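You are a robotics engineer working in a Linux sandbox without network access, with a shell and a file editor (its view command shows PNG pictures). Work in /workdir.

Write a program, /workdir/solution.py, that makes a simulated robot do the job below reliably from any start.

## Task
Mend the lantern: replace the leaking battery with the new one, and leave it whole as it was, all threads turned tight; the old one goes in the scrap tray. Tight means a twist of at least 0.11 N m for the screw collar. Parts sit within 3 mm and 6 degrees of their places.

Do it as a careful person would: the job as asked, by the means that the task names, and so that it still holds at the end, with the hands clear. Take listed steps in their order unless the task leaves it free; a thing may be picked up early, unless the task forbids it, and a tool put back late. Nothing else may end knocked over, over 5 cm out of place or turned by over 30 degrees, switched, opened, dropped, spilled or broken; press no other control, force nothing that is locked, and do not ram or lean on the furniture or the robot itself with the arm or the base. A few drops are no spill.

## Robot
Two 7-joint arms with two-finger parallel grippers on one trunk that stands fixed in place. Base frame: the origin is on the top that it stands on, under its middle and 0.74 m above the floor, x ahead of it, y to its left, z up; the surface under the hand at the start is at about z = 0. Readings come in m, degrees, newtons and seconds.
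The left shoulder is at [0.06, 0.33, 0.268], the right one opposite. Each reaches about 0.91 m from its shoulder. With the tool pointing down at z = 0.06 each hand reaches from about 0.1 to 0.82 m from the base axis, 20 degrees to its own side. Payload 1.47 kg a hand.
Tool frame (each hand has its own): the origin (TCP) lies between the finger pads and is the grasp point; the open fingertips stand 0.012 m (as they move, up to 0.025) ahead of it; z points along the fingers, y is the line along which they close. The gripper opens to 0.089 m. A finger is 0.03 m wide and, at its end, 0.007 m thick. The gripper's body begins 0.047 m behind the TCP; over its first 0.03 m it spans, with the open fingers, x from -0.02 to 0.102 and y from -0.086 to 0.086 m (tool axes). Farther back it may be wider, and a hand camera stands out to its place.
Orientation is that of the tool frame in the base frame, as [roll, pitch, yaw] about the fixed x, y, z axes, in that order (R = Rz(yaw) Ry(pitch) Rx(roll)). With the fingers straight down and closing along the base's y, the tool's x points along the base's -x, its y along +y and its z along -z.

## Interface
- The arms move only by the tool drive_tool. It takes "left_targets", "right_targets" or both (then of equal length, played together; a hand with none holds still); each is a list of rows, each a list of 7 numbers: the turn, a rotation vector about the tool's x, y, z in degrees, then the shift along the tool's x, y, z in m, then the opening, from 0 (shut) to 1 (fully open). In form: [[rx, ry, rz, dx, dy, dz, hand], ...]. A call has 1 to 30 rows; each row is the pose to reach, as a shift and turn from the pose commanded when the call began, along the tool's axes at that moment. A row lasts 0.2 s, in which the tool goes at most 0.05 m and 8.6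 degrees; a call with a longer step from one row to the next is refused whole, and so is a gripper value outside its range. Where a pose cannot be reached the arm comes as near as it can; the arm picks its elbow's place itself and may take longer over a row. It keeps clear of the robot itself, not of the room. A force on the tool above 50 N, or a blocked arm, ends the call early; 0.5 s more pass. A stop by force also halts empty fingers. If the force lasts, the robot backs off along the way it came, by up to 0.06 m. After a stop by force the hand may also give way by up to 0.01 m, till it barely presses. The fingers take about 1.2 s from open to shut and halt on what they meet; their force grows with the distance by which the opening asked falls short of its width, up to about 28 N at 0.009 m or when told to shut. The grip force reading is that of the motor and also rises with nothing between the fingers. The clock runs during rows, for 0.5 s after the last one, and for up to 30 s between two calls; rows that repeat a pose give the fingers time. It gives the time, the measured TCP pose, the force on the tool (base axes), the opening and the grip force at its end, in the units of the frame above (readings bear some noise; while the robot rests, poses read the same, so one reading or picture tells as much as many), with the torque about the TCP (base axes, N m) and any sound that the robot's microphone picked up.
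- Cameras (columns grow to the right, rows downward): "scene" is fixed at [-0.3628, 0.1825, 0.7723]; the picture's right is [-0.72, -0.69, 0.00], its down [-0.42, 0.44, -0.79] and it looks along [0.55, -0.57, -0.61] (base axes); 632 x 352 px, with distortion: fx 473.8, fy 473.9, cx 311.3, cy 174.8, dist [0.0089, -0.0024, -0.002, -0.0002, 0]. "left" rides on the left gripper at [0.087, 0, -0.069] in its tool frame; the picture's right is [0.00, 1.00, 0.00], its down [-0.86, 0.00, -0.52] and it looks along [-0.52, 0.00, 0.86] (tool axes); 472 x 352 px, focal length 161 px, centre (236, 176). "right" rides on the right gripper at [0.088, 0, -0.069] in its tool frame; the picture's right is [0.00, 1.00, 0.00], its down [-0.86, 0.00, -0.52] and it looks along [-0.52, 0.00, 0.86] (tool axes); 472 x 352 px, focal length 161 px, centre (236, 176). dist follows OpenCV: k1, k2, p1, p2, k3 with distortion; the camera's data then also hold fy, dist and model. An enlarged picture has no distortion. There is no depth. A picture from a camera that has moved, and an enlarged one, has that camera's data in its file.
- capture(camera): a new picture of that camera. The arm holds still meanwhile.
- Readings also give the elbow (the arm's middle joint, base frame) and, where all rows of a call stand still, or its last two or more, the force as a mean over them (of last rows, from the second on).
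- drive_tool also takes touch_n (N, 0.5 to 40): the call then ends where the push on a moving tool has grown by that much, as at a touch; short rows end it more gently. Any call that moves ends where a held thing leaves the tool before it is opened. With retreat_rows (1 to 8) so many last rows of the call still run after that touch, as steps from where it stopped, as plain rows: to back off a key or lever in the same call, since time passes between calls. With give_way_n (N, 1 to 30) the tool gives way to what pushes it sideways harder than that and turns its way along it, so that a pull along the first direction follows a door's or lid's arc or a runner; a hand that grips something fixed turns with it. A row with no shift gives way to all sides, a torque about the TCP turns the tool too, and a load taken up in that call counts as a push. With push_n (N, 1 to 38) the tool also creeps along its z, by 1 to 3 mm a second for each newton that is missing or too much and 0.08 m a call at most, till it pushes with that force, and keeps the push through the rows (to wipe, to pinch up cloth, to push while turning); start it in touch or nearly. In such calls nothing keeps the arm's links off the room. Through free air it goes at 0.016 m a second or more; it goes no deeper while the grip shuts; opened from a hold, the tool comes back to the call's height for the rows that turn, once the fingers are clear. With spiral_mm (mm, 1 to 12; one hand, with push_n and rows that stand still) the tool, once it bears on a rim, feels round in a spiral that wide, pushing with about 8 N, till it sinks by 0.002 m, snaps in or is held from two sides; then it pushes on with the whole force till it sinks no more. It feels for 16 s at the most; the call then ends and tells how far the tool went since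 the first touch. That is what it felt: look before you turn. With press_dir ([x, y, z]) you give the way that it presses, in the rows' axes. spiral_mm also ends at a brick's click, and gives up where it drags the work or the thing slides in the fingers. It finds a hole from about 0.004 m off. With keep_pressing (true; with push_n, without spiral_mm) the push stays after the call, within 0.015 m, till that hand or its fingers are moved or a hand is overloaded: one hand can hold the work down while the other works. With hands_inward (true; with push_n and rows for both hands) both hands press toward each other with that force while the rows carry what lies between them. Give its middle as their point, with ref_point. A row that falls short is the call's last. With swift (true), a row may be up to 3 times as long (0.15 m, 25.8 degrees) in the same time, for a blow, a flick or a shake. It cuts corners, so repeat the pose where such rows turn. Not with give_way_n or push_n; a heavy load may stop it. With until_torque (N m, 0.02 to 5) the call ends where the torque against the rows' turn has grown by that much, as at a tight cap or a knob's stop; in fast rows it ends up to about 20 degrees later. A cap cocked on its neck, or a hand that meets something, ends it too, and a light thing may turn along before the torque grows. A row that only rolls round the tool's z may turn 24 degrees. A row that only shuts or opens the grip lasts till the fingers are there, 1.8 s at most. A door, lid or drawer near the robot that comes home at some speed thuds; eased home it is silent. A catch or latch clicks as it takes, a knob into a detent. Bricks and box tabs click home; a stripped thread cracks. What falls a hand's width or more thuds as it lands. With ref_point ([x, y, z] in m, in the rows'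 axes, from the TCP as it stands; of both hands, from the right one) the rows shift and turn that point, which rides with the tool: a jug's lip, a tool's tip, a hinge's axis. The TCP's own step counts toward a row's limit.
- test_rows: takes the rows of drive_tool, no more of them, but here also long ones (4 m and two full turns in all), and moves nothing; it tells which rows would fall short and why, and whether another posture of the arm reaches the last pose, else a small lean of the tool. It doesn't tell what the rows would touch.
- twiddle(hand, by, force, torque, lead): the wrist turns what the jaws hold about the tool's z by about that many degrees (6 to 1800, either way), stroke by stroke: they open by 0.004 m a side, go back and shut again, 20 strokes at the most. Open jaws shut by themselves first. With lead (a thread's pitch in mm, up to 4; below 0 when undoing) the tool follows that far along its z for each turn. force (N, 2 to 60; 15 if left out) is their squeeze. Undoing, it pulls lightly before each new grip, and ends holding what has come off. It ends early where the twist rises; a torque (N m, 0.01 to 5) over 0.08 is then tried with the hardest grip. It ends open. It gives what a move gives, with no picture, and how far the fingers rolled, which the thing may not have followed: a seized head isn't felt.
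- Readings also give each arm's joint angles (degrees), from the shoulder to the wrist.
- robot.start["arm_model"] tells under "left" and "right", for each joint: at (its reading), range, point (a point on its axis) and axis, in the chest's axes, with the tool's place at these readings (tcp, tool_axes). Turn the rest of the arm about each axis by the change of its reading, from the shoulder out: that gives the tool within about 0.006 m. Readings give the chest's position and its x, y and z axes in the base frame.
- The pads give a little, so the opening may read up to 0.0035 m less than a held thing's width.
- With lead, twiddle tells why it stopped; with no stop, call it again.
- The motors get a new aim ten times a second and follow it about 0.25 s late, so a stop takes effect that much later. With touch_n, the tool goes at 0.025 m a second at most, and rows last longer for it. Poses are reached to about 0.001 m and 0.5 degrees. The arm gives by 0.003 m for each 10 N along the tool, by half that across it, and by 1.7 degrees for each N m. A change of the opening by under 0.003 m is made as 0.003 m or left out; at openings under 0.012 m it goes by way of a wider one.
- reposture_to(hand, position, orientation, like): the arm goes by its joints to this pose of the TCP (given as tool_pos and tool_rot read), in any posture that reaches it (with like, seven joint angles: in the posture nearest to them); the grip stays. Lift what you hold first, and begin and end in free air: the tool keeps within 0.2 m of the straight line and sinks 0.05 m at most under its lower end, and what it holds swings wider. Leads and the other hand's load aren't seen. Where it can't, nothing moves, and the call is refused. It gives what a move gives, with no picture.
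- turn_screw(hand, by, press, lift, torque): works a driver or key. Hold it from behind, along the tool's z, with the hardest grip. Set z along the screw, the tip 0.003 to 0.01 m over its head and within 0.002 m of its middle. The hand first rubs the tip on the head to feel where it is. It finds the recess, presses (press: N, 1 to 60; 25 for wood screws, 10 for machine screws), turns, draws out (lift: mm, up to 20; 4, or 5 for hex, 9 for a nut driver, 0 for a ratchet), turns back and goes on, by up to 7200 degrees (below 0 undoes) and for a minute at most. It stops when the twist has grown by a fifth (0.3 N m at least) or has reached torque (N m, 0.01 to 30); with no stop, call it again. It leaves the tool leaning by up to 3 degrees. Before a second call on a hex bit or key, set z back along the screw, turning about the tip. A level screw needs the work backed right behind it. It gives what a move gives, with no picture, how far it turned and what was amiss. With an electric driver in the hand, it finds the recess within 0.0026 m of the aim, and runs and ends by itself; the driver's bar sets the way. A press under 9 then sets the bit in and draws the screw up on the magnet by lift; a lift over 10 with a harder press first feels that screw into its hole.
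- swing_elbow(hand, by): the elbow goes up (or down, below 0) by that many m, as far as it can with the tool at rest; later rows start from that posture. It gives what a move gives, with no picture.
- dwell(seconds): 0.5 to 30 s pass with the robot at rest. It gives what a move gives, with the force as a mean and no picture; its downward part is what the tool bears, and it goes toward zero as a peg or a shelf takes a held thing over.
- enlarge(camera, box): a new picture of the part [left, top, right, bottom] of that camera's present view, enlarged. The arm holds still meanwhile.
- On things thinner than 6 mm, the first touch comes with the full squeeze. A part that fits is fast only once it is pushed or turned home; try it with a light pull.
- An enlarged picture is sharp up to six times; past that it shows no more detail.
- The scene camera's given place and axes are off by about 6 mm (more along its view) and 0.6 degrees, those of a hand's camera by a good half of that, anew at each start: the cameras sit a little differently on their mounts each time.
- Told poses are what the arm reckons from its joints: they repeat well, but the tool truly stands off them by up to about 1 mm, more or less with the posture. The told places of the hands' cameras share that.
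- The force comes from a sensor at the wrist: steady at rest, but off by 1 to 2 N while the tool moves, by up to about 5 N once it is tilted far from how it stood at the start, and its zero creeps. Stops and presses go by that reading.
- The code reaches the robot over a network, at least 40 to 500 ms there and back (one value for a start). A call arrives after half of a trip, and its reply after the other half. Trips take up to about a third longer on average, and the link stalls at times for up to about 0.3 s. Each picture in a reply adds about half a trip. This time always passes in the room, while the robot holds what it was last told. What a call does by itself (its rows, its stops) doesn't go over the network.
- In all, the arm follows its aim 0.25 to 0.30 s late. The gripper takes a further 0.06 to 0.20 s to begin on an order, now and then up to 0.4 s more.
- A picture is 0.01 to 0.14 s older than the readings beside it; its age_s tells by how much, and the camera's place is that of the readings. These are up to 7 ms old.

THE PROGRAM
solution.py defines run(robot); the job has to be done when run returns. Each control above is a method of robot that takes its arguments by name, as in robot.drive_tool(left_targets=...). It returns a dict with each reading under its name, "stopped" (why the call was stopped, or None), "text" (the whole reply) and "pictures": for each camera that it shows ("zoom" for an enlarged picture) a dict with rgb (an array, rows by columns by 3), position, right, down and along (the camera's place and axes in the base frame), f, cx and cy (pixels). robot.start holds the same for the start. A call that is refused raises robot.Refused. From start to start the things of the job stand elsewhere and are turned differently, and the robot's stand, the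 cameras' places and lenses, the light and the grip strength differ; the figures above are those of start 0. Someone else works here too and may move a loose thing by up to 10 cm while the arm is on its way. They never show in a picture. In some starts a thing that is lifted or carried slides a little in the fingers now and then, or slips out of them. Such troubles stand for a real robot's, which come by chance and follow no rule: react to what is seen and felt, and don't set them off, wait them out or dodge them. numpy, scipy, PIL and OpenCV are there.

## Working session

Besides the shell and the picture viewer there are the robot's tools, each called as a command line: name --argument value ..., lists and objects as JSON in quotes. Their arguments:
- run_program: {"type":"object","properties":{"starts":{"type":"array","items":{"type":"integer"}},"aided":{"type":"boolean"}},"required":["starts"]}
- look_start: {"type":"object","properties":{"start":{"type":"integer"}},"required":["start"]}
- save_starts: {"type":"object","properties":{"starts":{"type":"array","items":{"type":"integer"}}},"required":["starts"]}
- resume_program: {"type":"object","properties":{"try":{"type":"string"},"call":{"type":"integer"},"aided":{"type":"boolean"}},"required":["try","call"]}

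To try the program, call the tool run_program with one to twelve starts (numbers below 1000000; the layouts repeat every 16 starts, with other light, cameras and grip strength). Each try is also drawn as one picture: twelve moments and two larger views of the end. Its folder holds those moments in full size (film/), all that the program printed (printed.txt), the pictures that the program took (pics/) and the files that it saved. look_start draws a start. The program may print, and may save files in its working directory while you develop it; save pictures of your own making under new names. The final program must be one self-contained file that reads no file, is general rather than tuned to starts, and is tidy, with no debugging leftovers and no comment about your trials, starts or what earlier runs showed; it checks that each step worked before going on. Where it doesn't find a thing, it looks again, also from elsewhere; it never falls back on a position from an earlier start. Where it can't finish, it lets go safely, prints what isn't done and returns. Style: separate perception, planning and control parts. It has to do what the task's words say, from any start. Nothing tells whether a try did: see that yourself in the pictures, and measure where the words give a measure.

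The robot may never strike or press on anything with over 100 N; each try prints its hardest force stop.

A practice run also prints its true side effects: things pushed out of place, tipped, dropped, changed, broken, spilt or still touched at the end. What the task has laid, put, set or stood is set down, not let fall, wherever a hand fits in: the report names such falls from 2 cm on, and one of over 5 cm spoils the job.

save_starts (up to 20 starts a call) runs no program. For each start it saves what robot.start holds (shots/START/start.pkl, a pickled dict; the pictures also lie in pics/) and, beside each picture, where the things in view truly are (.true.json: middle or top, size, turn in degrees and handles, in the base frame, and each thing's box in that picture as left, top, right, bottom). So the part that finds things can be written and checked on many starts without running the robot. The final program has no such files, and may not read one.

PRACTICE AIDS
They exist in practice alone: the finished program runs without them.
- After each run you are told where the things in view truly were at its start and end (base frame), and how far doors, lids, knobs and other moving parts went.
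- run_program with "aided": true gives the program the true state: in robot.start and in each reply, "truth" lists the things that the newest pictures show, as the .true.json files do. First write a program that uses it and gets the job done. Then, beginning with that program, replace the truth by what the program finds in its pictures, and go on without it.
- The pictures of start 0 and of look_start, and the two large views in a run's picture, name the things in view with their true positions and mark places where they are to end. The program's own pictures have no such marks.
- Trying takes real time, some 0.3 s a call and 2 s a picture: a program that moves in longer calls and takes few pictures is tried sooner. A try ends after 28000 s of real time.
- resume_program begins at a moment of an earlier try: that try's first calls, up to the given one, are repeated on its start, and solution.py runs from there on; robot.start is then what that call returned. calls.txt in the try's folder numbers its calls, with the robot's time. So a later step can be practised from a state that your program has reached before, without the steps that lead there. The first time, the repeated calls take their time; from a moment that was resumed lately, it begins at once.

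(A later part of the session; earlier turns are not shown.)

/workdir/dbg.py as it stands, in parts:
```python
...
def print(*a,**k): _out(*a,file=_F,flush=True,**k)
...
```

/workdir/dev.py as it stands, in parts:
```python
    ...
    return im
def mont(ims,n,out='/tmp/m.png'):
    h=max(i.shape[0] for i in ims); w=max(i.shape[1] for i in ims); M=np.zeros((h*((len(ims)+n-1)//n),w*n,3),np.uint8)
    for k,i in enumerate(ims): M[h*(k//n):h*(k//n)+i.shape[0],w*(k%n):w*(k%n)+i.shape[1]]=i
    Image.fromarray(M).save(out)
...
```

run_program --starts '[1000,2017,3034,4051,5068,6085,7102,8119,9137,10155,11172,12189]'

```text
start 1000: the program ran to its end; ended at 695 s after 370 calls; force stops 0; side effects: none; picture: runs/026_start1000/film.png
truly, at the start (base frame, m): lantern base middle [0.235, 0.305, 0.026], turned 67.0 degrees; new battery middle [0.296, 0.43, 0.031], turned -36.0 degrees; lamp unit middle [0.235, 0.305, 0.082], turned 67.0 degrees; reflector middle [0.235, 0.305, 0.081], turned 67.0 degrees; lantern globe middle [0.235, 0.305, 0.094], turned 67.0 degrees; screw collar middle [0.235, 0.305, 0.057], turned 67.0 degrees; lantern hood middle [0.235, 0.305, 0.134], turned 67.0 degrees; clothes peg middle [0.315, 0.05, 0.008], turned 160.0 degrees; torch box middle [0.305, 0.72, 0.019], turned 178.0 degrees; scrap tray middle [0.167, 0.457, 0.015], turned 89.0 degrees; clothes peg middle [0.215, 0.06, 0.008], turned -158.0 degrees; cell box middle [0.17, 0.72, 0.012], turned -175.0 degrees; candle box middle [0.3, 0.81, 0.015], turned -178.0 degrees; teal t-shirt middle [0.173, -0.18, 0.022], its own corners (two of the hem, then the upper outer ends) [[0.223, -0.157, 0.003], [0.169, -0.186, 0.002], [0.141, -0.118, 0.001],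 [0.217, -0.295, 0.002]], the middle of its top edge [0.128, -0.215, 0.002], 22% lying open
truly, at the end (base frame, m): lantern base middle [0.236, 0.304, 0.026], turned 61.0 degrees; new battery middle [0.236, 0.304, 0.039], turned -42.0 degrees; lamp unit middle [0.235, 0.304, 0.082], turned 61.0 degrees; seal ring middle [0.235, 0.304, 0.059], turned 61.0 degrees; reflector middle [0.235, 0.304, 0.081], turned 61.0 degrees; lantern globe middle [0.235, 0.304, 0.094], turned 61.0 degrees; screw collar middle [0.236, 0.304, 0.057], turned 87.0 degrees; lantern hood middle [0.235, 0.304, 0.134], turned 61.0 degrees; leaking battery middle [0.165, 0.454, 0.035], turned 125.0 degrees; scrap tray top [0.167, 0.457, 0.004], turned 89.0 degrees; teal t-shirt middle [0.173, -0.18, 0.022], its own corners (two of the hem, then the upper outer ends) [[0.223, -0.157, 0.003], [0.169, -0.186, 0.002], [0.141, -0.118, 0.001], [0.217, -0.295, 0.002]], the middle of its top edge [0.128, -0.215, 0.002], 22% lying open; scrap tray middle [0.167, 0.457, 0.015], turned 89.0 degrees; clothes peg middle [0.315, 0.05, 0.008], turned 160.0 degrees
truly, parts that move: brown carton left top flap turns from 90 (shut) to 0 (open) degrees: 0 at the start, 0 to 0 on the way, 0 at the end
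The lantern is mended.

start 2017: the program ran to its end; ended at 764 s after 375 calls; force stops 0; side effects: none; picture: runs/026_start2017/film.png
truly, at the start (base frame, m): lantern base middle [0.203, -0.407, 0.026], turned -134.0 degrees; new battery middle [0.063, -0.495, 0.031], turned 86.0 degrees; lamp unit middle [0.203, -0.407, 0.082], turned -134.0 degrees; reflector middle [0.203, -0.407, 0.081], turned -134.0 degrees; lantern globe middle [0.203, -0.407, 0.094], turned -134.0 degrees; screw collar middle [0.203, -0.407, 0.057], turned -134.0 degrees; lantern hood middle [0.203, -0.407, 0.134], turned -134.0 degrees; scrap tray top [0.18, -0.573, 0.004], turned -125.0 degrees; torch box middle [0.045, -0.77, 0.019], turned -2.0 degrees; cell box middle [0.18, -0.77, 0.012], turned 5.0 degrees; candle box middle [0.05, -0.86, 0.015], turned 2.0 degrees; night lamp box middle [0.19, -0.86, 0.02], turned -4.0 degrees; scrap tray middle [0.18, -0.573, 0.015], turned -125.0 degrees; peg tub middle [0.265, -0.21, 0.02], turned -86.0 degrees; lantern leaflet middle [0.48, -0.353, 0.133], turned -87.0 degrees; adaptor box middle [0.295, -0.89, 0.02], turned -86.0 degrees
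truly, at the end (base frame, m): lantern base middle [0.203, -0.407, 0.026], turned -139.0 degrees; lamp unit middle [0.203, -0.408, 0.082], turned -137.0 degrees; reflector middle [0.202, -0.407, 0.081], turned -138.0 degrees; lantern globe middle [0.203, -0.408, 0.094], turned -139.0 degrees; screw collar middle [0.203, -0.407, 0.057], turned -111.0 degrees; lantern hood middle [0.203, -0.408, 0.134], turned -139.0 degrees; leaking battery middle [0.176, -0.57, 0.035], turned -170.0 degrees; scrap tray top [0.18, -0.573, 0.004], turned -125.0 degrees; lantern leaflet middle [0.48, -0.353, 0.133], turned -87.0 degrees; peg tub middle [0.265, -0.21, 0.02], turned -86.0 degrees; teal t-shirt middle [0.177, 0.13, 0.022], its own corners (two of the hem, then the upper outer ends) [[0.126, 0.107, 0.003], [0.181, 0.136, 0.002], [0.209, 0.068, 0.001], [0.133, 0.245, 0.002]], the middle of its top edge [0.222, 0.165, 0.002], 22% lying open
truly, parts that move: brown carton left wall turns from 90 (shut) to 0 (open) degrees: 2 at the start, 2 to 2 on the way, 2 at the end; brown carton left bottom flap turns from 90 (shut) to 0 (open) degrees: 0 at the start, 0 to 0 on the way, 0 at the end
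The lantern is mended.

start 3034: the program ran to its end; ended at 788 s after 384 calls; force stops 0; side effects: none; picture: runs/026_start3034/film.png
truly, at the start (base frame, m): lantern base middle [0.25, -0.432, 0.026], turned -102.0 degrees; new battery middle [-0.031, -0.517, 0.031], turned -90.0 degrees; lamp unit middle [0.25, -0.432, 0.082], turned -102.0 degrees; reflector middle [0.25, -0.432, 0.081], turned -102.0 degrees; lantern globe middle [0.25, -0.432, 0.094], turned -102.0 degrees; screw collar middle [0.25, -0.432, 0.057], turned -102.0 degrees; lantern hood middle [0.25, -0.432, 0.134], turned -102.0 degrees; scrap tray top [0.104, -0.577, 0.004], turned -37.0 degrees; torch box middle [0.045, -0.77, 0.019], turned -2.0 degrees; cell box middle [0.18, -0.77, 0.012], turned 5.0 degrees; candle box middle [0.05, -0.86, 0.015], turned 2.0 degrees; night lamp box middle [0.19, -0.86, 0.02], turned -4.0 degrees; scrap tray middle [0.104, -0.577, 0.015], turned -37.0 degrees; peg tub middle [0.265, -0.21, 0.02], turned -86.0 degrees; teal t-shirt middle [0.177, 0.13, 0.022], its own corners (two of the hem, then the upper outer ends) [[0.126, 0.107, 0.003], [0.181, 0.136, 0.002], [0.209, 0.068, 0.001], [0.133, 0.245, 0.002]], the middle of its top edge [0.222, 0.165, 0.002], 22% lying open; lantern leaflet middle [0.435, -0.371, 0.133], turned -92.0 degrees
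truly, at the end (base frame, m): lantern base middle [0.25, -0.433, 0.026], turned -105.0 degrees; lamp unit middle [0.25, -0.433, 0.082], turned -108.0 degrees; reflector middle [0.251, -0.433, 0.081], turned -107.0 degrees; lantern globe middle [0.25, -0.433, 0.094], turned -105.0 degrees; screw collar middle [0.25, -0.433, 0.057], turned -81.0 degrees; lantern hood middle [0.25, -0.433, 0.134], turned -105.0 degrees; leaking battery middle [0.104, -0.574, 0.035], turned -152.0 degrees; scrap tray top [0.104, -0.577, 0.004], turned -37.0 degrees; lantern leaflet middle [0.435, -0.371, 0.133], turned -92.0 degrees; peg tub middle [0.265, -0.21, 0.02], turned -86.0 degrees; teal t-shirt middle [0.177, 0.13, 0.022], its own corners (two of the hem, then the upper outer ends) [[0.126, 0.107, 0.003], [0.181, 0.136, 0.002], [0.209, 0.068, 0.001], [0.133, 0.245, 0.002]], the middle of its top edge [0.222, 0.165, 0.002], 22% lying open
The lantern is mended.

start 4051: the program ran to its end; ended at 821 s after 464 calls; force stops 0; side effects: none; picture: runs/026_start4051/film.png
truly, at the start (base frame, m): lantern base middle [0.201, 0.382, 0.026], turned 75.0 degrees; new battery middle [0.143, 0.485, 0.031], turned 149.0 degrees; lamp unit middle [0.201, 0.382, 0.082], turned 75.0 degrees; reflector middle [0.201, 0.382, 0.081], turned 75.0 degrees; lantern globe middle [0.201, 0.382, 0.094], turned 75.0 degrees; screw collar middle [0.201, 0.382, 0.057], turned 75.0 degrees; lantern hood middle [0.201, 0.382, 0.134], turned 75.0 degrees; scrap tray top [0.338, 0.544, 0.004], turned -86.0 degrees; clothes peg middle [0.315, 0.05, 0.008], turned 160.0 degrees; adaptor box middle [0.055, 0.84, 0.02], turned 94.0 degrees; night lamp box middle [0.16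, 0.81, 0.02], turned 176.0 degrees; cell box middle [0.17, 0.72, 0.012], turned -175.0 degrees; clothes peg middle [0.215, 0.06, 0.008], turned -158.0 degrees; carton leaflet middle [-0.154, 0.93, 0.133], turned 90.0 degrees; torch box middle [0.305, 0.72, 0.019], turned 178.0 degrees; candle box middle [0.3, 0.81, 0.015], turned -178.0 degrees
truly, at the end (base frame, m): lantern base middle [0.2, 0.381, 0.026], turned 70.0 degrees; new battery middle [0.2, 0.381, 0.039], turned 66.0 degrees; lamp unit middle [0.2, 0.381, 0.082], turned 71.0 degrees; seal ring middle [0.199, 0.381, 0.059], turned 72.0 degrees; reflector middle [0.2, 0.381, 0.081], turned 70.0 degrees; lantern globe middle [0.2, 0.381, 0.094], turned 70.0 degrees; screw collar middle [0.2, 0.381, 0.057], turned 100.0 degrees; lantern hood middle [0.2, 0.381, 0.134], turned 70.0 degrees; leaking battery middle [0.337, 0.542, 0.035], turned 92.0 degrees; scrap tray top [0.338, 0.544, 0.004], turned -86.0 degrees; scrap tray middle [0.338, 0.544, 0.015], turned -86.0 degrees; teal t-shirt middle [0.173, -0.18, 0.022], its own corners (two of the hem, then the upper outer ends) [[0.223, -0.157, 0.003], [0.169, -0.186, 0.002], [0.141, -0.118, 0.001], [0.217, -0.295, 0.002]], the middle of its top edge [0.128, -0.215, 0.002], 22% lying open; clothes peg middle [0.315, 0.05, 0.008], turned 160.0 degrees
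truly, parts that move: brown carton left top flap turns from 90 (shut) to 0 (open) degrees: 0 at the start, 0 to 0 on the way, 0 at the end; brown carton left wall turns from 90 (shut) to 0 (open) degrees: 2 at the start, 2 to 2 on the way, 2 at the end
the new battery has slipped out; trying again
the hand was stopped while bringing the top to the lantern; trying again
The lantern is mended.

start 5068: the program ran to its end; ended at 787 s after 396 calls; force stops 0; side effects: none; picture: runs/026_start5068/film.png
truly, at the start (base frame, m): lantern base middle [0.258, -0.384, 0.026], turned -153.0 degrees; new battery middle [0.091, -0.605, 0.031], turned 107.0 degrees; lamp unit middle [0.258, -0.384, 0.082], turned -153.0 degrees; reflector middle [0.258, -0.384, 0.081], turned -153.0 degrees; lantern globe middle [0.258, -0.384, 0.094], turned -153.0 degrees; screw collar middle [0.258, -0.384, 0.057], turned -153.0 degrees; lantern hood middle [0.258, -0.384, 0.134], turned -153.0 degrees; scrap tray top [0.024, -0.464, 0.004], turned -121.0 degrees; lantern leaflet middle [0.481, -0.432, 0.133], turned -95.0 degrees; peg tub middle [0.265, -0.21, 0.02], turned -86.0 degrees; clothes peg middle [0.135, -0.11, 0.008], turned 22.0 degrees; teal t-shirt middle [0.177, 0.13, 0.022], its own corners (two of the hem, then the upper outer ends) [[0.126, 0.107, 0.003], [0.181, 0.136, 0.002], [0.209, 0.068, 0.001], [0.133, 0.245, 0.002]], the middle of its top edge [0.222, 0.165, 0.002], 22% lying open
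truly, at the end (base frame, m): lantern base middle [0.259, -0.386, 0.026], turned -150.0 degrees; lamp unit middle [0.259, -0.386, 0.082], turned -151.0 degrees; reflector middle [0.259, -0.387, 0.081], turned -150.0 degrees; lantern globe middle [0.259, -0.386, 0.094], turned -151.0 degrees; screw collar middle [0.259, -0.386, 0.057], turned -108.0 degrees; lantern hood middle [0.259, -0.386, 0.134], turned -151.0 degrees; leaking battery middle [0.025, -0.461, 0.035], turned 95.0 degrees; scrap tray top [0.024, -0.464, 0.004], turned -121.0 degrees; lantern leaflet middle [0.481, -0.432, 0.133], turned -95.0 degrees; peg tub middle [0.265, -0.21, 0.02], turned -86.0 degrees; teal t-shirt middle [0.177, 0.13, 0.022], its own corners (two of the hem, then the upper outer ends) [[0.126, 0.107, 0.003], [0.181, 0.136, 0.002], [0.209, 0.068, 0.001], [0.133, 0.245, 0.002]], the middle of its top edge [0.222, 0.165, 0.002], 22% lying open
truly, parts that move: brown carton left bottom flap turns from 90 (shut) to 0 (open) degrees: 0 at the start, 0 to 0 on the way, 0 at the end
The lantern is mended.

start 6085: the program ran to its end; ended at 795 s after 371 calls; force stops 0; side effects: none; picture: runs/026_start6085/film.png
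truly, at the start (base frame, m): lantern base middle [0.217, 0.301, 0.026], turned 114.0 degrees; new battery middle [0.285, 0.427, 0.031], turned 90.0 degrees; lamp unit middle [0.217, 0.301, 0.082], turned 114.0 degrees; reflector middle [0.217, 0.301, 0.081], turned 114.0 degrees; lantern globe middle [0.217, 0.301, 0.094], turned 114.0 degrees; screw collar middle [0.217, 0.301, 0.057], turned 114.0 degrees; lantern hood middle [0.217, 0.301, 0.134], turned 114.0 degrees; scrap tray top [0.184, 0.507, 0.004], turned 175.0 degrees; cell box middle [0.17, 0.72, 0.012], turned -175.0 degrees; clothes peg middle [0.315, 0.05, 0.008], turned 160.0 degrees; night lamp box middle [0.16, 0.81, 0.02], turned 176.0 degrees; torch box middle [0.305, 0.72, 0.019], turned 178.0 degrees; candle box middle [0.3, 0.81, 0.015], turned -178.0 degrees; adaptor box middle [0.055, 0.84, 0.02], turned 94.0 degrees; scrap tray middle [0.184, 0.507, 0.015], turned 175.0 degrees; clothes peg middle [0.215, 0.06, 0.008], turned -158.0 degrees
truly, at the end (base frame, m): lantern base middle [0.217, 0.3, 0.026], turned 112.0 degrees; new battery middle [0.217, 0.3, 0.039], turned 54.0 degrees; lamp unit middle [0.217, 0.3, 0.082], turned 113.0 degrees; seal ring middle [0.217, 0.3, 0.059], turned 113.0 degrees; reflector middle [0.217, 0.3, 0.081], turned 113.0 degrees; lantern globe middle [0.217, 0.3, 0.094], turned 112.0 degrees; screw collar middle [0.217, 0.3, 0.057], turned 142.0 degrees; lantern hood middle [0.217, 0.3, 0.134], turned 112.0 degrees; leaking battery middle [0.183, 0.502, 0.035], turned -179.0 degrees; scrap tray top [0.184, 0.507, 0.004], turned 175.0 degrees; teal t-shirt middle [0.173, -0.18, 0.022], its own corners (two of the hem, then the upper outer ends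) [[0.223, -0.157, 0.003], [0.169, -0.186, 0.002], [0.141, -0.118, 0.001], [0.217, -0.295, 0.002]], the middle of its top edge [0.128, -0.215, 0.002], 22% lying open; scrap tray middle [0.184, 0.507, 0.015], turned 175.0 degrees; clothes peg middle [0.315, 0.05, 0.008], turned 160.0 degrees
truly, parts that move: brown carton left top flap turns from 90 (shut) to 0 (open) degrees: 0 at the start, 0 to 0 on the way, 0 at the end; brown carton left wall turns from 90 (shut) to 0 (open) degrees: 2 at the start, 2 to 2 on the way, 2 at the end
The lantern is mended.

start 7102: the program ran to its end; ended at 681 s after 372 calls; force stops 0; side effects: none; picture: runs/026_start7102/film.png
truly, at the start (base frame, m): lantern base middle [0.2, 0.38, 0.026], turned 97.0 degrees; new battery middle [0.342, 0.463, 0.031], turned -178.0 degrees; lamp unit middle [0.2, 0.38, 0.082], turned 97.0 degrees; reflector middle [0.2, 0.38, 0.081], turned 97.0 degrees; lantern globe middle [0.2, 0.38, 0.094], turned 97.0 degrees; screw collar middle [0.2, 0.38, 0.057], turned 97.0 degrees; lantern hood middle [0.2, 0.38, 0.134], turned 97.0 degrees; scrap tray top [0.267, 0.602, 0.004], turned 167.0 degrees; clothes peg middle [0.315, 0.05, 0.008], turned 160.0 degrees; clothes peg middle [0.215, 0.06, 0.008], turned -158.0 degrees; adaptor box middle [0.055, 0.84, 0.02], turned 94.0 degrees; night lamp box middle [0.16, 0.81, 0.02], turned 176.0 degrees; cell box middle [0.17, 0.72, 0.012], turned -175.0 degrees; carton leaflet middle [-0.154, 0.93, 0.133], turned 90.0 degrees; teal t-shirt middle [0.173, -0.18, 0.022], its own corners (two of the hem, then the upper outer ends) [[0.223, -0.157, 0.003], [0.169, -0.186, 0.002], [0.141, -0.118, 0.001], [0.217, -0.295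, 0.002]], the middle of its top edge [0.128, -0.215, 0.002], 22% lying open; torch box middle [0.305, 0.72, 0.019], turned 178.0 degrees
truly, at the end (base frame, m): lantern base middle [0.2, 0.379, 0.026], turned 97.0 degrees; new battery middle [0.2, 0.38, 0.039], turned 178.0 degrees; lamp unit middle [0.199, 0.38, 0.082], turned 97.0 degrees; seal ring middle [0.2, 0.379, 0.059], turned 97.0 degrees; reflector middle [0.199, 0.379, 0.081], turned 97.0 degrees; lantern globe middle [0.199, 0.379, 0.094], turned 97.0 degrees; screw collar middle [0.2, 0.379, 0.057], turned 126.0 degrees; lantern hood middle [0.199, 0.379, 0.134], turned 97.0 degrees; leaking battery middle [0.265, 0.599, 0.035], turned 130.0 degrees; scrap tray top [0.267, 0.602, 0.004], turned 167.0 degrees; teal t-shirt middle [0.173, -0.18, 0.022], its own corners (two of the hem, then the upper outer ends) [[0.223, -0.157, 0.003], [0.169, -0.186, 0.002], [0.141, -0.118, 0.001], [0.217, -0.295, 0.002]], the middle of its top edge [0.128, -0.215, 0.002], 22% lying open; clothes peg middle [0.315, 0.05, 0.008], turned 160.0 degrees
truly, parts that move: brown carton left top flap turns from 90 (shut) to 0 (open) degrees: 0 at the start, 0 to 0 on the way, 0 at the end
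The lantern is mended.

start 8119: the program ran to its end; ended at 695 s after 374 calls; force stops 0; side effects: none; picture: runs/026_start8119/film.png
truly, at the start (base frame, m): lantern base middle [0.32, 0.479, 0.026], turned 81.0 degrees; new battery middle [0.241, 0.348, 0.031], turned 6.0 degrees; lamp unit middle [0.32, 0.479, 0.082], turned 81.0 degrees; reflector middle [0.32, 0.479, 0.081], turned 81.0 degrees; lantern globe middle [0.32, 0.479, 0.094], turned 81.0 degrees; screw collar middle [0.32, 0.479, 0.057], turned 81.0 degrees; lantern hood middle [0.32, 0.479, 0.134], turned 81.0 degrees; scrap tray top [0.167, 0.462, 0.004], turned -171.0 degrees; clothes peg middle [0.315, 0.05, 0.008], turned 160.0 degrees; torch box middle [0.305, 0.72, 0.019], turned 178.0 degrees; clothes peg middle [0.215, 0.06, 0.008], turned -158.0 degrees; scrap tray middle [0.167, 0.462, 0.015], turned -171.0 degrees; cell box middle [0.17, 0.72, 0.012], turned -175.0 degrees; candle box middle [0.3, 0.81, 0.015], turned -178.0 degrees
truly, at the end (base frame, m): lantern base middle [0.32, 0.479, 0.026], turned 79.0 degrees; new battery middle [0.32, 0.479, 0.039], turned 28.0 degrees; lamp unit middle [0.32, 0.479, 0.082], turned 81.0 degrees; seal ring middle [0.32, 0.478, 0.059], turned 81.0 degrees; reflector middle [0.32, 0.478, 0.081], turned 80.0 degrees; lantern globe middle [0.32, 0.479, 0.094], turned 81.0 degrees; screw collar middle [0.32, 0.479, 0.057], turned 108.0 degrees; lantern hood middle [0.32, 0.479, 0.134], turned 81.0 degrees; leaking battery middle [0.166, 0.46, 0.035], turned 102.0 degrees; scrap tray top [0.167, 0.462, 0.004], turned -171.0 degrees; teal t-shirt middle [0.173, -0.18, 0.022], its own corners (two of the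 hem, then the upper outer ends) [[0.223, -0.157, 0.003], [0.169, -0.186, 0.002], [0.141, -0.118, 0.001], [0.217, -0.295, 0.002]], the middle of its top edge [0.128, -0.215, 0.002], 22% lying open; scrap tray middle [0.167, 0.462, 0.015], turned -171.0 degrees; clothes peg middle [0.315, 0.05, 0.008], turned 160.0 degrees
truly, parts that move: brown carton left top flap turns from 90 (shut) to 0 (open) degrees: 0 at the start, 0 to 0 on the way, 0 at the end
The lantern is mended.

start 9137: the program ran to its end; ended at 701 s after 368 calls; force stops 0; side effects: none; picture: runs/026_start9137/film.png
truly, at the start (base frame, m): lantern base middle [0.203, -0.407, 0.026], turned -134.0 degrees; new battery middle [0.063, -0.495, 0.031], turned 86.0 degrees; lamp unit middle [0.203, -0.407, 0.082], turned -134.0 degrees; reflector middle [0.203, -0.407, 0.081], turned -134.0 degrees; lantern globe middle [0.203, -0.407, 0.094], turned -134.0 degrees; screw collar middle [0.203, -0.407, 0.057], turned -134.0 degrees; lantern hood middle [0.203, -0.407, 0.134], turned -134.0 degrees; scrap tray top [0.18, -0.573, 0.004], turned -125.0 degrees; torch box middle [0.045, -0.77, 0.019], turned -2.0 degrees; cell box middle [0.18, -0.77, 0.012], turned 5.0 degrees; candle box middle [0.05, -0.86, 0.015], turned 2.0 degrees; night lamp box middle [0.19, -0.86, 0.02], turned -4.0 degrees; scrap tray middle [0.18, -0.573, 0.015], turned -125.0 degrees; adaptor box middle [0.295, -0.89, 0.02], turned -86.0 degrees; brown carton left wall middle [0.11, -1.03, 0.008], turned to 2.0 degrees (shut 90.0, open 0.0); brown carton left bottom flap middle [0.025, -1.03, 0.008], turned to 0.0 degrees (shut 90.0, open 0.0)
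truly, at the end (base frame, m): lantern base middle [0.203, -0.407, 0.026], turned -137.0 degrees; lamp unit middle [0.203, -0.407, 0.082], turned -137.0 degrees; reflector middle [0.203, -0.407, 0.081], turned -137.0 degrees; lantern globe middle [0.203, -0.407, 0.094], turned -137.0 degrees; screw collar middle [0.203, -0.407, 0.057], turned -113.0 degrees; lantern hood middle [0.203, -0.407, 0.134], turned -137.0 degrees; leaking battery middle [0.177, -0.57, 0.035], turned -169.0 degrees; scrap tray top [0.18, -0.573, 0.004], turned -125.0 degrees; lantern leaflet middle [0.48, -0.353, 0.133], turned -87.0 degrees; peg tub middle [0.265, -0.21, 0.02], turned -86.0 degrees; teal t-shirt middle [0.177, 0.13, 0.022], its own corners (two of the hem, then the upper outer ends) [[0.126, 0.107, 0.003], [0.181, 0.136, 0.002], [0.209, 0.068, 0.001], [0.133, 0.245, 0.002]], the middle of its top edge [0.222, 0.165, 0.002], 22% lying open
truly, parts that move: brown carton left wall turns from 90 (shut) to 0 (open) degrees: 2 at the start, 2 to 2 on the way, 2 at the end; brown carton left bottom flap turns from 90 (shut) to 0 (open) degrees: 0 at the start, 0 to 0 on the way, 0 at the end
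The lantern is mended.

start 10155: the program ran to its end; ended at 778 s after 379 calls; force stops 0; side effects: none; picture: runs/026_start10155/film.png
truly, at the start (base frame, m): lantern base middle [0.054, 0.497, 0.026], turned 41.0 degrees; new battery middle [0.175, 0.465, 0.031], turned 31.0 degrees; lamp unit middle [0.054, 0.497, 0.082], turned 41.0 degrees; reflector middle [0.054, 0.497, 0.081], turned 41.0 degrees; lantern globe middle [0.054, 0.497, 0.094], turned 41.0 degrees; screw collar middle [0.054, 0.497, 0.057], turned 41.0 degrees; lantern hood middle [0.054, 0.497, 0.134], turned 41.0 degrees; scrap tray top [0.299, 0.395, 0.004], turned 109.0 degrees; adaptor box middle [0.055, 0.84, 0.02], turned 94.0 degrees; night lamp box middle [0.16, 0.81, 0.02], turned 176.0 degrees; cell box middle [0.17, 0.72, 0.012], turned -175.0 degrees; clothes peg middle [0.315, 0.05, 0.008], turned 160.0 degrees; carton leaflet middle [-0.154, 0.93, 0.133], turned 90.0 degrees; torch box middle [0.305, 0.72, 0.019], turned 178.0 degrees; candle box middle [0.3, 0.81, 0.015], turned -178.0 degrees; clothes peg middle [0.215, 0.06, 0.008], turned -158.0 degrees
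truly, at the end (base frame, m): lantern base middle [0.055, 0.497, 0.026], turned 36.0 degrees; new battery middle [0.055, 0.497, 0.039], turned 68.0 degrees; lamp unit middle [0.055, 0.498, 0.082], turned 37.0 degrees; seal ring middle [0.054, 0.498, 0.059], turned 37.0 degrees; reflector middle [0.054, 0.498, 0.081], turned 37.0 degrees; lantern globe middle [0.055, 0.498, 0.094], turned 35.0 degrees; screw collar middle [0.055, 0.497, 0.057], turned 64.0 degrees; lantern hood middle [0.055, 0.498, 0.134], turned 35.0 degrees; leaking battery middle [0.294, 0.393, 0.035], turned -34.0 degrees; scrap tray top [0.299, 0.395, 0.004], turned 109.0 degrees; scrap tray middle [0.299, 0.395, 0.015], turned 109.0 degrees; teal t-shirt middle [0.173, -0.18, 0.022], its own corners (two of the hem, then the upper outer ends) [[0.223, -0.157, 0.003], [0.169, -0.186, 0.002], [0.141, -0.118, 0.001], [0.217, -0.295, 0.002]], the middle of its top edge [0.128, -0.215, 0.002], 22% lying open; clothes peg middle [0.315, 0.05, 0.008], turned 160.0 degrees
truly, parts that move: brown carton left top flap turns from 90 (shut) to 0 (open) degrees: 0 at the start, 0 to 0 on the way, 0 at the end; brown carton left wall turns from 90 (shut) to 0 (open) degrees: 2 at the start, 2 to 2 on the way, 2 at the end
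The lantern is mended.

start 11172: the program ran to its end; ended at 779 s after 408 calls; force stops 0; side effects: none; picture: runs/026_start11172/film.png
truly, at the start (base frame, m): lantern base middle [0.204, -0.385, 0.026], turned -74.0 degrees; new battery middle [0.245, -0.546, 0.031], turned -164.0 degrees; lamp unit middle [0.204, -0.385, 0.082], turned -74.0 degrees; reflector middle [0.204, -0.385, 0.081], turned -74.0 degrees; lantern globe middle [0.204, -0.385, 0.094], turned -74.0 degrees; screw collar middle [0.204, -0.385, 0.057], turned -74.0 degrees; lantern hood middle [0.204, -0.385, 0.134], turned -74.0 degrees; scrap tray top [0.065, -0.619, 0.004], turned -177.0 degrees; torch box middle [0.045, -0.77, 0.019], turned -2.0 degrees; cell box middle [0.18, -0.77, 0.012], turned 5.0 degrees; scrap tray middle [0.065, -0.619, 0.015], turned -177.0 degrees; candle box middle [0.05, -0.86, 0.015], turned 2.0 degrees; night lamp box middle [0.19, -0.86, 0.02], turned -4.0 degrees; peg tub middle [0.265, -0.21, 0.02], turned -86.0 degrees; adaptor box middle [0.295, -0.89, 0.02], turned -86.0 degrees; teal t-shirt middle [0.177, 0.13, 0.022], its own corners (two of the hem, then the upper outer ends) [[0.126, 0.107, 0.003], [0.181, 0.136, 0.002], [0.209, 0.068, 0.001], [0.133, 0.245, 0.002]], the middle of its top edge [0.222, 0.165, 0.002], 22% lying open
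truly, at the end (base frame, m): lantern base middle [0.204, -0.385, 0.026], turned -75.0 degrees; lamp unit middle [0.204, -0.385, 0.082], turned -73.0 degrees; reflector middle [0.204, -0.385, 0.081], turned -73.0 degrees; lantern globe middle [0.204, -0.385, 0.094], turned -75.0 degrees; screw collar middle [0.204, -0.385, 0.057], turned -34.0 degrees; lantern hood middle [0.204, -0.385, 0.134], turned -75.0 degrees; leaking battery middle [0.063, -0.614, 0.035], turned -142.0 degrees; scrap tray top [0.065, -0.619, 0.004], turned -177.0 degrees; lantern leaflet middle [0.438, -0.376, 0.133], turned -87.0 degrees; peg tub middle [0.265, -0.21, 0.02], turned -86.0 degrees; teal t-shirt middle [0.177, 0.13, 0.022], its own corners (two of the hem, then the upper outer ends) [[0.126, 0.107, 0.003], [0.181, 0.136, 0.002], [0.209, 0.068, 0.001], [0.133, 0.245, 0.002]], the middle of its top edge [0.222, 0.165, 0.002], 22% lying open
truly, parts that move: brown carton left wall turns from 90 (shut) to 0 (open) degrees: 2 at the start, 2 to 2 on the way, 2 at the end; brown carton left bottom flap turns from 90 (shut) to 0 (open) degrees: 0 at the start, 0 to 0 on the way, 0 at the end
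the new battery has moved; trying again
The lantern is mended.

start 12189: the program ran to its end; ended at 705 s after 371 calls; force stops 0; side effects: none; picture: runs/026_start12189/film.png
truly, at the start (base frame, m): lantern base middle [0.082, -0.5, 0.026], turned -150.0 degrees; new battery middle [0.062, -0.621, 0.031], turned -26.0 degrees; lamp unit middle [0.082, -0.5, 0.082], turned -150.0 degrees; reflector middle [0.082, -0.5, 0.081], turned -150.0 degrees; lantern globe middle [0.082, -0.5, 0.094], turned -150.0 degrees; screw collar middle [0.082, -0.5, 0.057], turned -150.0 degrees; lantern hood middle [0.082, -0.5, 0.134], turned -150.0 degrees; scrap tray top [0.243, -0.426, 0.004], turned -44.0 degrees; torch box middle [0.045, -0.77, 0.019], turned -2.0 degrees; cell box middle [0.18, -0.77, 0.012], turned 5.0 degrees; candle box middle [0.05, -0.86, 0.015], turned 2.0 degrees; night lamp box middle [0.19, -0.86, 0.02], turned -4.0 degrees; adaptor box middle [0.295, -0.89, 0.02], turned -86.0 degrees; brown carton left wall middle [0.11, -1.03, 0.008], turned to 2.0 degrees (shut 90.0, open 0.0); brown carton left bottom flap middle [0.025, -1.03, 0.008], turned to 0.0 degrees (shut 90.0, open 0.0); peg tub middle [0.265, -0.21, 0.02], turned -86.0 degrees
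truly, at the end (base frame, m): lantern base middle [0.082, -0.5, 0.026], turned -151.0 degrees; lamp unit middle [0.081, -0.501, 0.082], turned -151.0 degrees; reflector middle [0.082, -0.501, 0.081], turned -151.0 degrees; lantern globe middle [0.082, -0.501, 0.094], turned -151.0 degrees; screw collar middle [0.082, -0.5, 0.057], turned -125.0 degrees; lantern hood middle [0.082, -0.501, 0.134], turned -151.0 degrees; leaking battery middle [0.241, -0.424, 0.035], turned -94.0 degrees; scrap tray top [0.243, -0.426, 0.004], turned -44.0 degrees; lantern leaflet middle [0.486, -0.436, 0.133], turned -98.0 degrees; peg tub middle [0.265, -0.21, 0.02], turned -86.0 degrees; scrap tray middle [0.243, -0.426, 0.015], turned -44.0 degrees; teal t-shirt middle [0.177, 0.13, 0.022], its own corners (two of the hem, then the upper outer ends) [[0.126, 0.107, 0.003], [0.181, 0.136, 0.002], [0.209, 0.068, 0.001], [0.133, 0.245, 0.002]], the middle of its top edge [0.222, 0.165, 0.002], 22% lying open
truly, parts that move: brown carton left wall turns from 90 (shut) to 0 (open) degrees: 2 at the start, 2 to 2 on the way, 2 at the end; brown carton left bottom flap turns from 90 (shut) to 0 (open) degrees: 0 at the start, 0 to 0 on the way, 0 at the end; brown carton left top flap turns from 90 (shut) to 0 (open) degrees: 0 at the start, 0 to 0 on the way, 0 at the end
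The lantern is mended.
```

```bash
cd /workdir; cat > /tmp/a.py <<'E'
import glob,cv2,numpy as np
from PIL import Image
z=sorted(glob.glob('runs/026_start4051/pics/*.png'))
z=[f for f in z if int(f.split('/')[-1][:3])>=235]
print(len(z))
ims=[]
for f in z:
    im=np.array(Image.open(f).convert('RGB')); k=min(200/im.shape[1],150/im.shape[0]); im=cv2.resize(im,None,fx=k,fy=k,interpolation=cv2.INTER_AREA)
    c=np.zeros((152,202,3),np.uint8); c[:im.shape[0],:im.shape[1]]=im; cv2.putText(c,f.split('/')[-1][:3],(2,12),0,0.45,(255,255,0),1); ims.append(c)
while len(ims)%8: ims.append(ims[0]*0)
Image.fromarray(np.vstack([np.hstack(ims[i:i+8]) for i in range(0,len(ims),8)])).save('/tmp/m.png')
E
python /tmp/a.py; awk '{printf "%s:%s:%s ",$1,$2,substr($4,1,3)}' runs/026_start4051/calls.txt | tr ' ' '\n' | sed -n 315,385p | tr '\n' ' '
```

```text
42
315:517.3:dri 316:518.4:dwe 317:518.4:enl 318:520.4:dri 319:523.4:rep 320:523.5:tes 321:524.5:dwe 322:524.6:enl 323:526.4:dri 324:529.2:dri 325:530.3:dwe 326:530.3:enl 327:531.6:dwe 328:533.5:dri 329:534.7:dri 330:535.8:dwe 331:536.1:tes 332:539.7:dri 333:540.8:dwe 334:540.8:enl 335:542.0:dwe 336:542.0:enl 337:544.9:dri 338:545.9:dwe 339:546.0:enl 340:547.2:dwe 341:547.2:enl 342:548.6:dri 343:549.4:dri 344:551.1:dri 345:552.2:dwe 346:552.2:enl 347:553.3:dri 348:555.1:dri 349:555.3:tes 350:556.5:dri 351:557.6:dwe 352:557.6:enl 353:558.8:dwe 354:558.9:enl 355:561.7:dri 356:562.8:dwe 357:562.8:enl 358:564.0:dwe 359:564.2:enl 360:565.5:dri 361:567.0:dri 362:568.9:dri 363:570.3:dri 364:571.9:dri 365:572.9:dwe 366:573.0:enl 367:574.4:dri 368:580.7:rep 369:580.8:tes 370:581.8:dwe 371:581.9:enl 372:583.0:dri 373:586.6:dri 374:592.4:dri 375:594.0:dri 376:595.1:dwe 377:601.5:dri 378:602.9:dri 379:604.0:dwe 380:610.2:dri 381:611.8:dri 382:612.9:dwe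 383:619.2:dri 384:620.9:dri 385:621.9:dwe 
```

View /tmp/m.png

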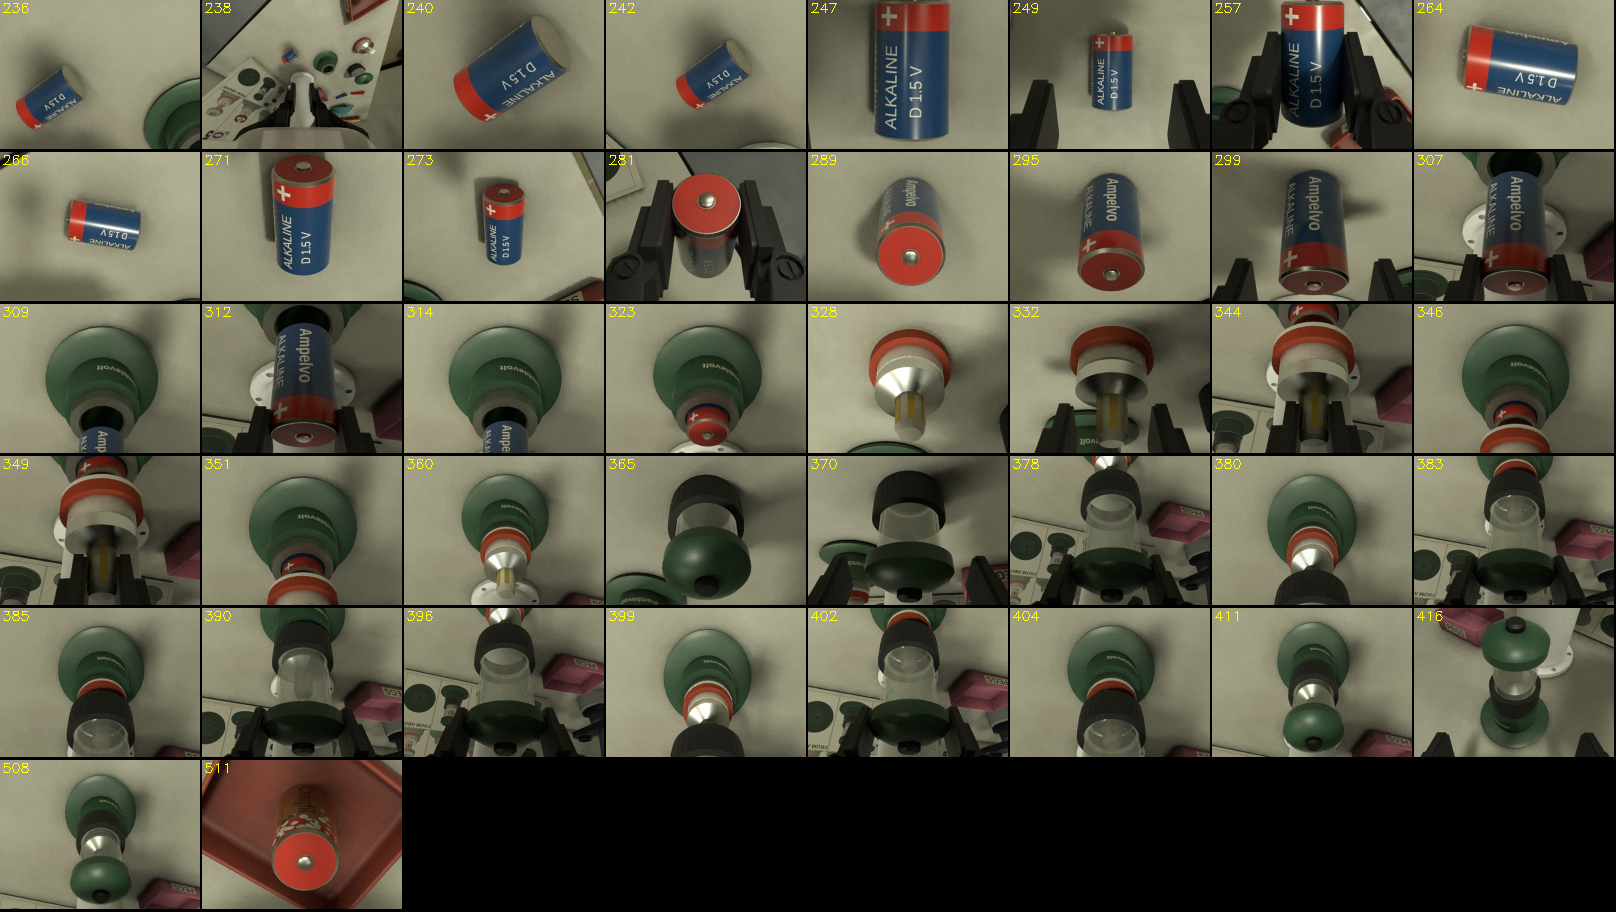

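```bash
cd /workdir; for d in runs/025_start*; do echo -n "$d: "; grep -o "twist [-0-9.]*" $d/dbg.txt | tail -3 | tr '\n' ' '; echo; done; grep -h "lower False" runs/02[25]_*/dbg.txt | cut -c1-120; cat > solution.py <<'E'
def run(robot):
    for k in ("stopped", "left_tool_pos", "left_tool_rot", "left_contact_force", "left_ft_torque", "left_opening"):
        print(k, robot.start.get(k))
    t = robot.start.get("truth") or []
    t = t["things"] if isinstance(t, dict) else t
    for x in t:
        if any(w in x["name"] for w in ("lantern", "collar", "lamp unit", "seal", "reflector")):
            print(x["name"], x.get("centre"), x.get("tilt"))
E
```

```text
runs/025_start16: twist 0.17 twist 0.20 twist 0.50 
runs/025_start17: twist 0.13 twist 0.08 twist 0.51 
runs/025_start18: twist 0.19 twist 0.16 twist 0.49 
runs/025_start19: twist 0.05 twist 0.20 twist 0.40 
runs/025_start20: twist 0.10 twist 0.19 twist 0.51 
runs/025_start21: twist 0.06 twist 0.20 twist 0.37 
runs/025_start22: twist 0.19 twist 0.15 twist 0.48 
runs/025_start23: twist 0.18 twist 0.25 twist 0.45 
```

resume_program --try "026_start4051" --call 346 --aided true

```text
start 4051: the program ran to its end; ended at 552 s after 0 calls; force stops 0; side effects: lantern hood is still touched; picture: runs/027_start4051/film.png
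truly, at the start (base frame, m): lantern base middle [0.201, 0.382, 0.026], turned 75.0 degrees; new battery middle [0.143, 0.485, 0.031], turned 149.0 degrees; lamp unit middle [0.201, 0.382, 0.082], turned 75.0 degrees; reflector middle [0.201, 0.382, 0.081], turned 75.0 degrees; lantern globe middle [0.201, 0.382, 0.094], turned 75.0 degrees; screw collar middle [0.201, 0.382, 0.057], turned 75.0 degrees; lantern hood middle [0.201, 0.382, 0.134], turned 75.0 degrees; scrap tray top [0.338, 0.544, 0.004], turned -86.0 degrees; clothes peg middle [0.315, 0.05, 0.008], turned 160.0 degrees; adaptor box middle [0.055, 0.84, 0.02], turned 94.0 degrees; night lamp box middle [0.16, 0.81, 0.02], turned 176.0 degrees; cell box middle [0.17, 0.72, 0.012], turned -175.0 degrees; clothes peg middle [0.215, 0.06, 0.008], turned -158.0 degrees; carton leaflet middle [-0.154, 0.93, 0.133], turned 90.0 degrees; torch box middle [0.305, 0.72, 0.019], turned 178.0 degrees; candle box middle [0.3, 0.81, 0.015], turned -178.0 degrees
truly, at the end (base frame, m): lantern base middle [0.201, 0.382, 0.026], turned 75.0 degrees; new battery middle [0.201, 0.382, 0.039], turned 72.0 degrees; lamp unit middle [0.201, 0.381, 0.082], turned 73.0 degrees; seal ring middle [0.201, 0.382, 0.059], turned 75.0 degrees; reflector middle [0.2, 0.381, 0.081], turned 73.0 degrees; lantern globe middle [0.201, 0.381, 0.1], turned 75.0 degrees; screw collar middle [0.201, 0.382, 0.063], turned 105.0 degrees; lantern hood middle [0.201, 0.382, 0.14], turned 75.0 degrees; leaking battery middle [0.337, 0.542, 0.035], turned 92.0 degrees; scrap tray top [0.338, 0.544, 0.004], turned -86.0 degrees; scrap tray middle [0.338, 0.544, 0.015], turned -86.0 degrees; peg tub middle [0.085, 0.16, 0.02], turned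 94.0 degrees; lantern leaflet middle [-0.15, 0.344, 0.133], turned 89.0 degrees; clothes peg middle [0.215, 0.06, 0.008], turned -158.0 degrees; cell box middle [0.17, 0.72, 0.012], turned -175.0 degrees; torch box middle [0.305, 0.72, 0.019], turned 178.0 degrees
truly, parts that move: brown carton left top flap turns from 90 (shut) to 0 (open) degrees: 0 at the start, 0 to 0 on the way, 0 at the end; brown carton left wall turns from 90 (shut) to 0 (open) degrees: 2 at the start, 2 to 2 on the way, 2 at the end; brown carton left bottom flap turns from 90 (shut) to 0 (open) degrees: 0 at the start, 0 to 0 on the way, 0 at the end
stopped None
left_tool_pos [0.2018, 0.3823, 0.1491]
left_tool_rot [179.9, 24.7, 20.1]
left_contact_force [0.8, 0.2, -0.8]
left_ft_torque [-0.03, 0.14, 0.02]
left_opening 0.0588
lantern base [0.201, 0.382, 0.026] 0
lamp unit [0.201, 0.381, 0.082] 0
seal ring [0.201, 0.382, 0.059] 0
reflector [0.2, 0.381, 0.081] 0
lantern globe [0.201, 0.381, 0.1] 0
screw collar [0.201, 0.382, 0.063] 0
lantern hood [0.201, 0.382, 0.14] 0
lantern leaflet [-0.15, 0.344, 0.133] 0
```

```bash
cd /workdir; cat > solution.py <<'E'
def run(robot):
    print(robot.start["text"][:900])
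E
```

```text
(no output)
```

resume_program --try "026_start4051" --call 344

```text
start 4051: the program ran to its end; ended at 551 s after 0 calls; force stops 0; side effects: lantern hood is still touched; picture: runs/028_start4051/film.png
truly, at the start (base frame, m): lantern base middle [0.201, 0.382, 0.026], turned 75.0 degrees; new battery middle [0.143, 0.485, 0.031], turned 149.0 degrees; lamp unit middle [0.201, 0.382, 0.082], turned 75.0 degrees; reflector middle [0.201, 0.382, 0.081], turned 75.0 degrees; lantern globe middle [0.201, 0.382, 0.094], turned 75.0 degrees; screw collar middle [0.201, 0.382, 0.057], turned 75.0 degrees; lantern hood middle [0.201, 0.382, 0.134], turned 75.0 degrees; scrap tray top [0.338, 0.544, 0.004], turned -86.0 degrees; clothes peg middle [0.315, 0.05, 0.008], turned 160.0 degrees; adaptor box middle [0.055, 0.84, 0.02], turned 94.0 degrees; night lamp box middle [0.16, 0.81, 0.02], turned 176.0 degrees; cell box middle [0.17, 0.72, 0.012], turned -175.0 degrees; clothes peg middle [0.215, 0.06, 0.008], turned -158.0 degrees; carton leaflet middle [-0.154, 0.93, 0.133], turned 90.0 degrees; torch box middle [0.305, 0.72, 0.019], turned 178.0 degrees; candle box middle [0.3, 0.81, 0.015], turned -178.0 degrees
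truly, at the end (base frame, m): lantern base middle [0.201, 0.382, 0.026], turned 75.0 degrees; new battery middle [0.201, 0.382, 0.039], turned 72.0 degrees; lamp unit middle [0.201, 0.381, 0.082], turned 73.0 degrees; reflector middle [0.2, 0.381, 0.081], turned 73.0 degrees; lantern globe middle [0.201, 0.381, 0.1], turned 75.0 degrees; screw collar middle [0.201, 0.382, 0.063], turned 105.0 degrees; lantern hood middle [0.201, 0.381, 0.14], turned 75.0 degrees; leaking battery middle [0.337, 0.542, 0.035], turned 92.0 degrees; scrap tray top [0.338, 0.544, 0.004], turned -86.0 degrees; scrap tray middle [0.338, 0.544, 0.015], turned -86.0 degrees; peg tub middle [0.085, 0.16, 0.02], turned 94.0 degrees; lantern leaflet middle [-0.15, 0.344, 0.133], turned 89.0 degrees; clothes peg middle [0.215, 0.06, 0.008], turned -158.0 degrees; cell box middle [0.17, 0.72, 0.012], turned -175.0 degrees; torch box middle [0.305, 0.72, 0.019], turned 178.0 degrees; clothes peg middle [0.315, 0.05, 0.008], turned 160.0 degrees
truly, parts that move: brown carton left top flap turns from 90 (shut) to 0 (open) degrees: 0 at the start, 0 to 0 on the way, 0 at the end; brown carton left wall turns from 90 (shut) to 0 (open) degrees: 2 at the start, 2 to 2 on the way, 2 at the end; brown carton left bottom flap turns from 90 (shut) to 0 (open) degrees: 0 at the start, 0 to 0 on the way, 0 at the end
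time_s: 551.1
left_tool_pos: [0.202, 0.3821, 0.1491]
left_tool_rot: [179.9, 24.7, 20.1]
left_contact_force: [0.9, 0.2, -0.7]
left_ft_torque: [-0.03, 0.13, 0.02]
left_opening: 0.0588
left_grip_force: 27.6
left_joint angles: [-7.3, -39.8, -12.7, 162.3, -6.1, 81.7, 7.0]
left_elbow: [-0.0889, 0.3229, 0.526]
right_tool_pos: [0.4198, -0.33, 0.3402]
right_tool_rot: [179.8, -10.1, 0.0]
right_contact_force: [-0.2, 0.3, 0.6]
right_ft_torque: [-0.04, 0.0, 0.01]
right_opening: 0.0888
right_grip_force: 0.1
right_joint angles: [-0.7, -31.6, 0.6, 130.3, 0.2, 71.2, -0.1]
right_elbow: [-0.0491, -0.3282, 0.545]
left joints allow a turn about the tool's z of: [250.0, -190.0]
chest position: [0.0001, -0.0, 0.268]
chest axes: [[1.0, 0.0, 0.0], [0.0, 1.0, 0.0], [0.0, 0.0, 1.0]]
stopped in row 2 (left hand): the force on the tool changed by as much as was asked; the commanded pose now lies on the row's line, a
```

resume_program --try "026_start4051" --call 347

```text
start 4051: the program ran to its end; ended at 553 s after 0 calls; force stops 0; side effects: lantern hood is still touched; picture: runs/029_start4051/film.png
truly, at the start (base frame, m): lantern base middle [0.201, 0.382, 0.026], turned 75.0 degrees; new battery middle [0.143, 0.485, 0.031], turned 149.0 degrees; lamp unit middle [0.201, 0.382, 0.082], turned 75.0 degrees; reflector middle [0.201, 0.382, 0.081], turned 75.0 degrees; lantern globe middle [0.201, 0.382, 0.094], turned 75.0 degrees; screw collar middle [0.201, 0.382, 0.057], turned 75.0 degrees; lantern hood middle [0.201, 0.382, 0.134], turned 75.0 degrees; scrap tray top [0.338, 0.544, 0.004], turned -86.0 degrees; clothes peg middle [0.315, 0.05, 0.008], turned 160.0 degrees; adaptor box middle [0.055, 0.84, 0.02], turned 94.0 degrees; night lamp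 box middle [0.16, 0.81, 0.02], turned 176.0 degrees; cell box middle [0.17, 0.72, 0.012], turned -175.0 degrees; clothes peg middle [0.215, 0.06, 0.008], turned -158.0 degrees; carton leaflet middle [-0.154, 0.93, 0.133], turned 90.0 degrees; torch box middle [0.305, 0.72, 0.019], turned 178.0 degrees; candle box middle [0.3, 0.81, 0.015], turned -178.0 degrees
truly, at the end (base frame, m): lantern base middle [0.199, 0.381, 0.026], turned 75.0 degrees; lamp unit middle [0.2, 0.381, 0.082], turned 77.0 degrees; reflector middle [0.2, 0.381, 0.081], turned 76.0 degrees; lantern globe middle [0.201, 0.381, 0.101], turned 75.0 degrees; screw collar middle [0.2, 0.381, 0.064], turned 106.0 degrees; lantern hood middle [0.201, 0.381, 0.141], turned 75.0 degrees; leaking battery middle [0.337, 0.542, 0.035], turned 92.0 degrees; scrap tray middle [0.338, 0.544, 0.015], turned -86.0 degrees; peg tub middle [0.085, 0.16, 0.02], turned 94.0 degrees; clothes peg middle [0.215, 0.06, 0.008], turned -158.0 degrees; lantern leaflet middle [-0.15, 0.344, 0.133], turned 89.0 degrees; cell box middle [0.17, 0.72, 0.012], turned -175.0 degrees; clothes peg middle [0.315, 0.05, 0.008], turned 160.0 degrees; torch box middle [0.305, 0.72, 0.019], turned 178.0 degrees; teal t-shirt middle [0.173, -0.18, 0.022], its own corners (two of the hem, then the upper outer ends) [[0.223, -0.157, 0.003], [0.169, -0.186, 0.002], [0.141, -0.118, 0.001], [0.217, -0.295, 0.002]], the middle of its top edge [0.128, -0.215, 0.002], 22% lying open; night lamp box middle [0.16, 0.81, 0.02], turned 176.0 degrees
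time_s: 553.3
left_tool_pos: [0.2025, 0.3816, 0.1498]
left_tool_rot: [-180.0, 24.7, 20.1]
left_contact_force: [0.7, 0.0, -0.7]
left_ft_torque: [0.01, 0.1, 0.01]
left_opening: 0.0588
left_grip_force: 27.6
left_joint angles: [-7.2, -39.8, -12.6, 162.2, -6.0, 81.8, 7.1]
left_elbow: [-0.0889, 0.3229, 0.526]
right_tool_pos: [0.4198, -0.33, 0.3402]
right_tool_rot: [179.8, -10.1, 0.0]
right_contact_force: [-0.1, 0.3, 0.7]
right_ft_torque: [-0.03, 0.01, 0.01]
right_opening: 0.0888
right_grip_force: 0.1
right_joint angles: [-0.7, -31.6, 0.6, 130.3, 0.2, 71.2, -0.1]
right_elbow: [-0.0491, -0.3282, 0.545]
left joints allow a turn about the tool's z of: [250.0, -190.0]
chest position: [0.0001, -0.0, 0.268]
chest axes: [[1.0, 0.0, 0.0], [0.0, 1.0, 0.0], [0.0, 0.0, 1.0]]
stopped in row 1 (left hand): the force on the tool changed by as much as was asked; the commanded pose now lies on the row's line,
```

```bash
cd /workdir; cp final_024.py solution.py; md5sum solution.py
```

```text
8643c837ce2f0aa7afb02239800bd9c2  solution.py
```

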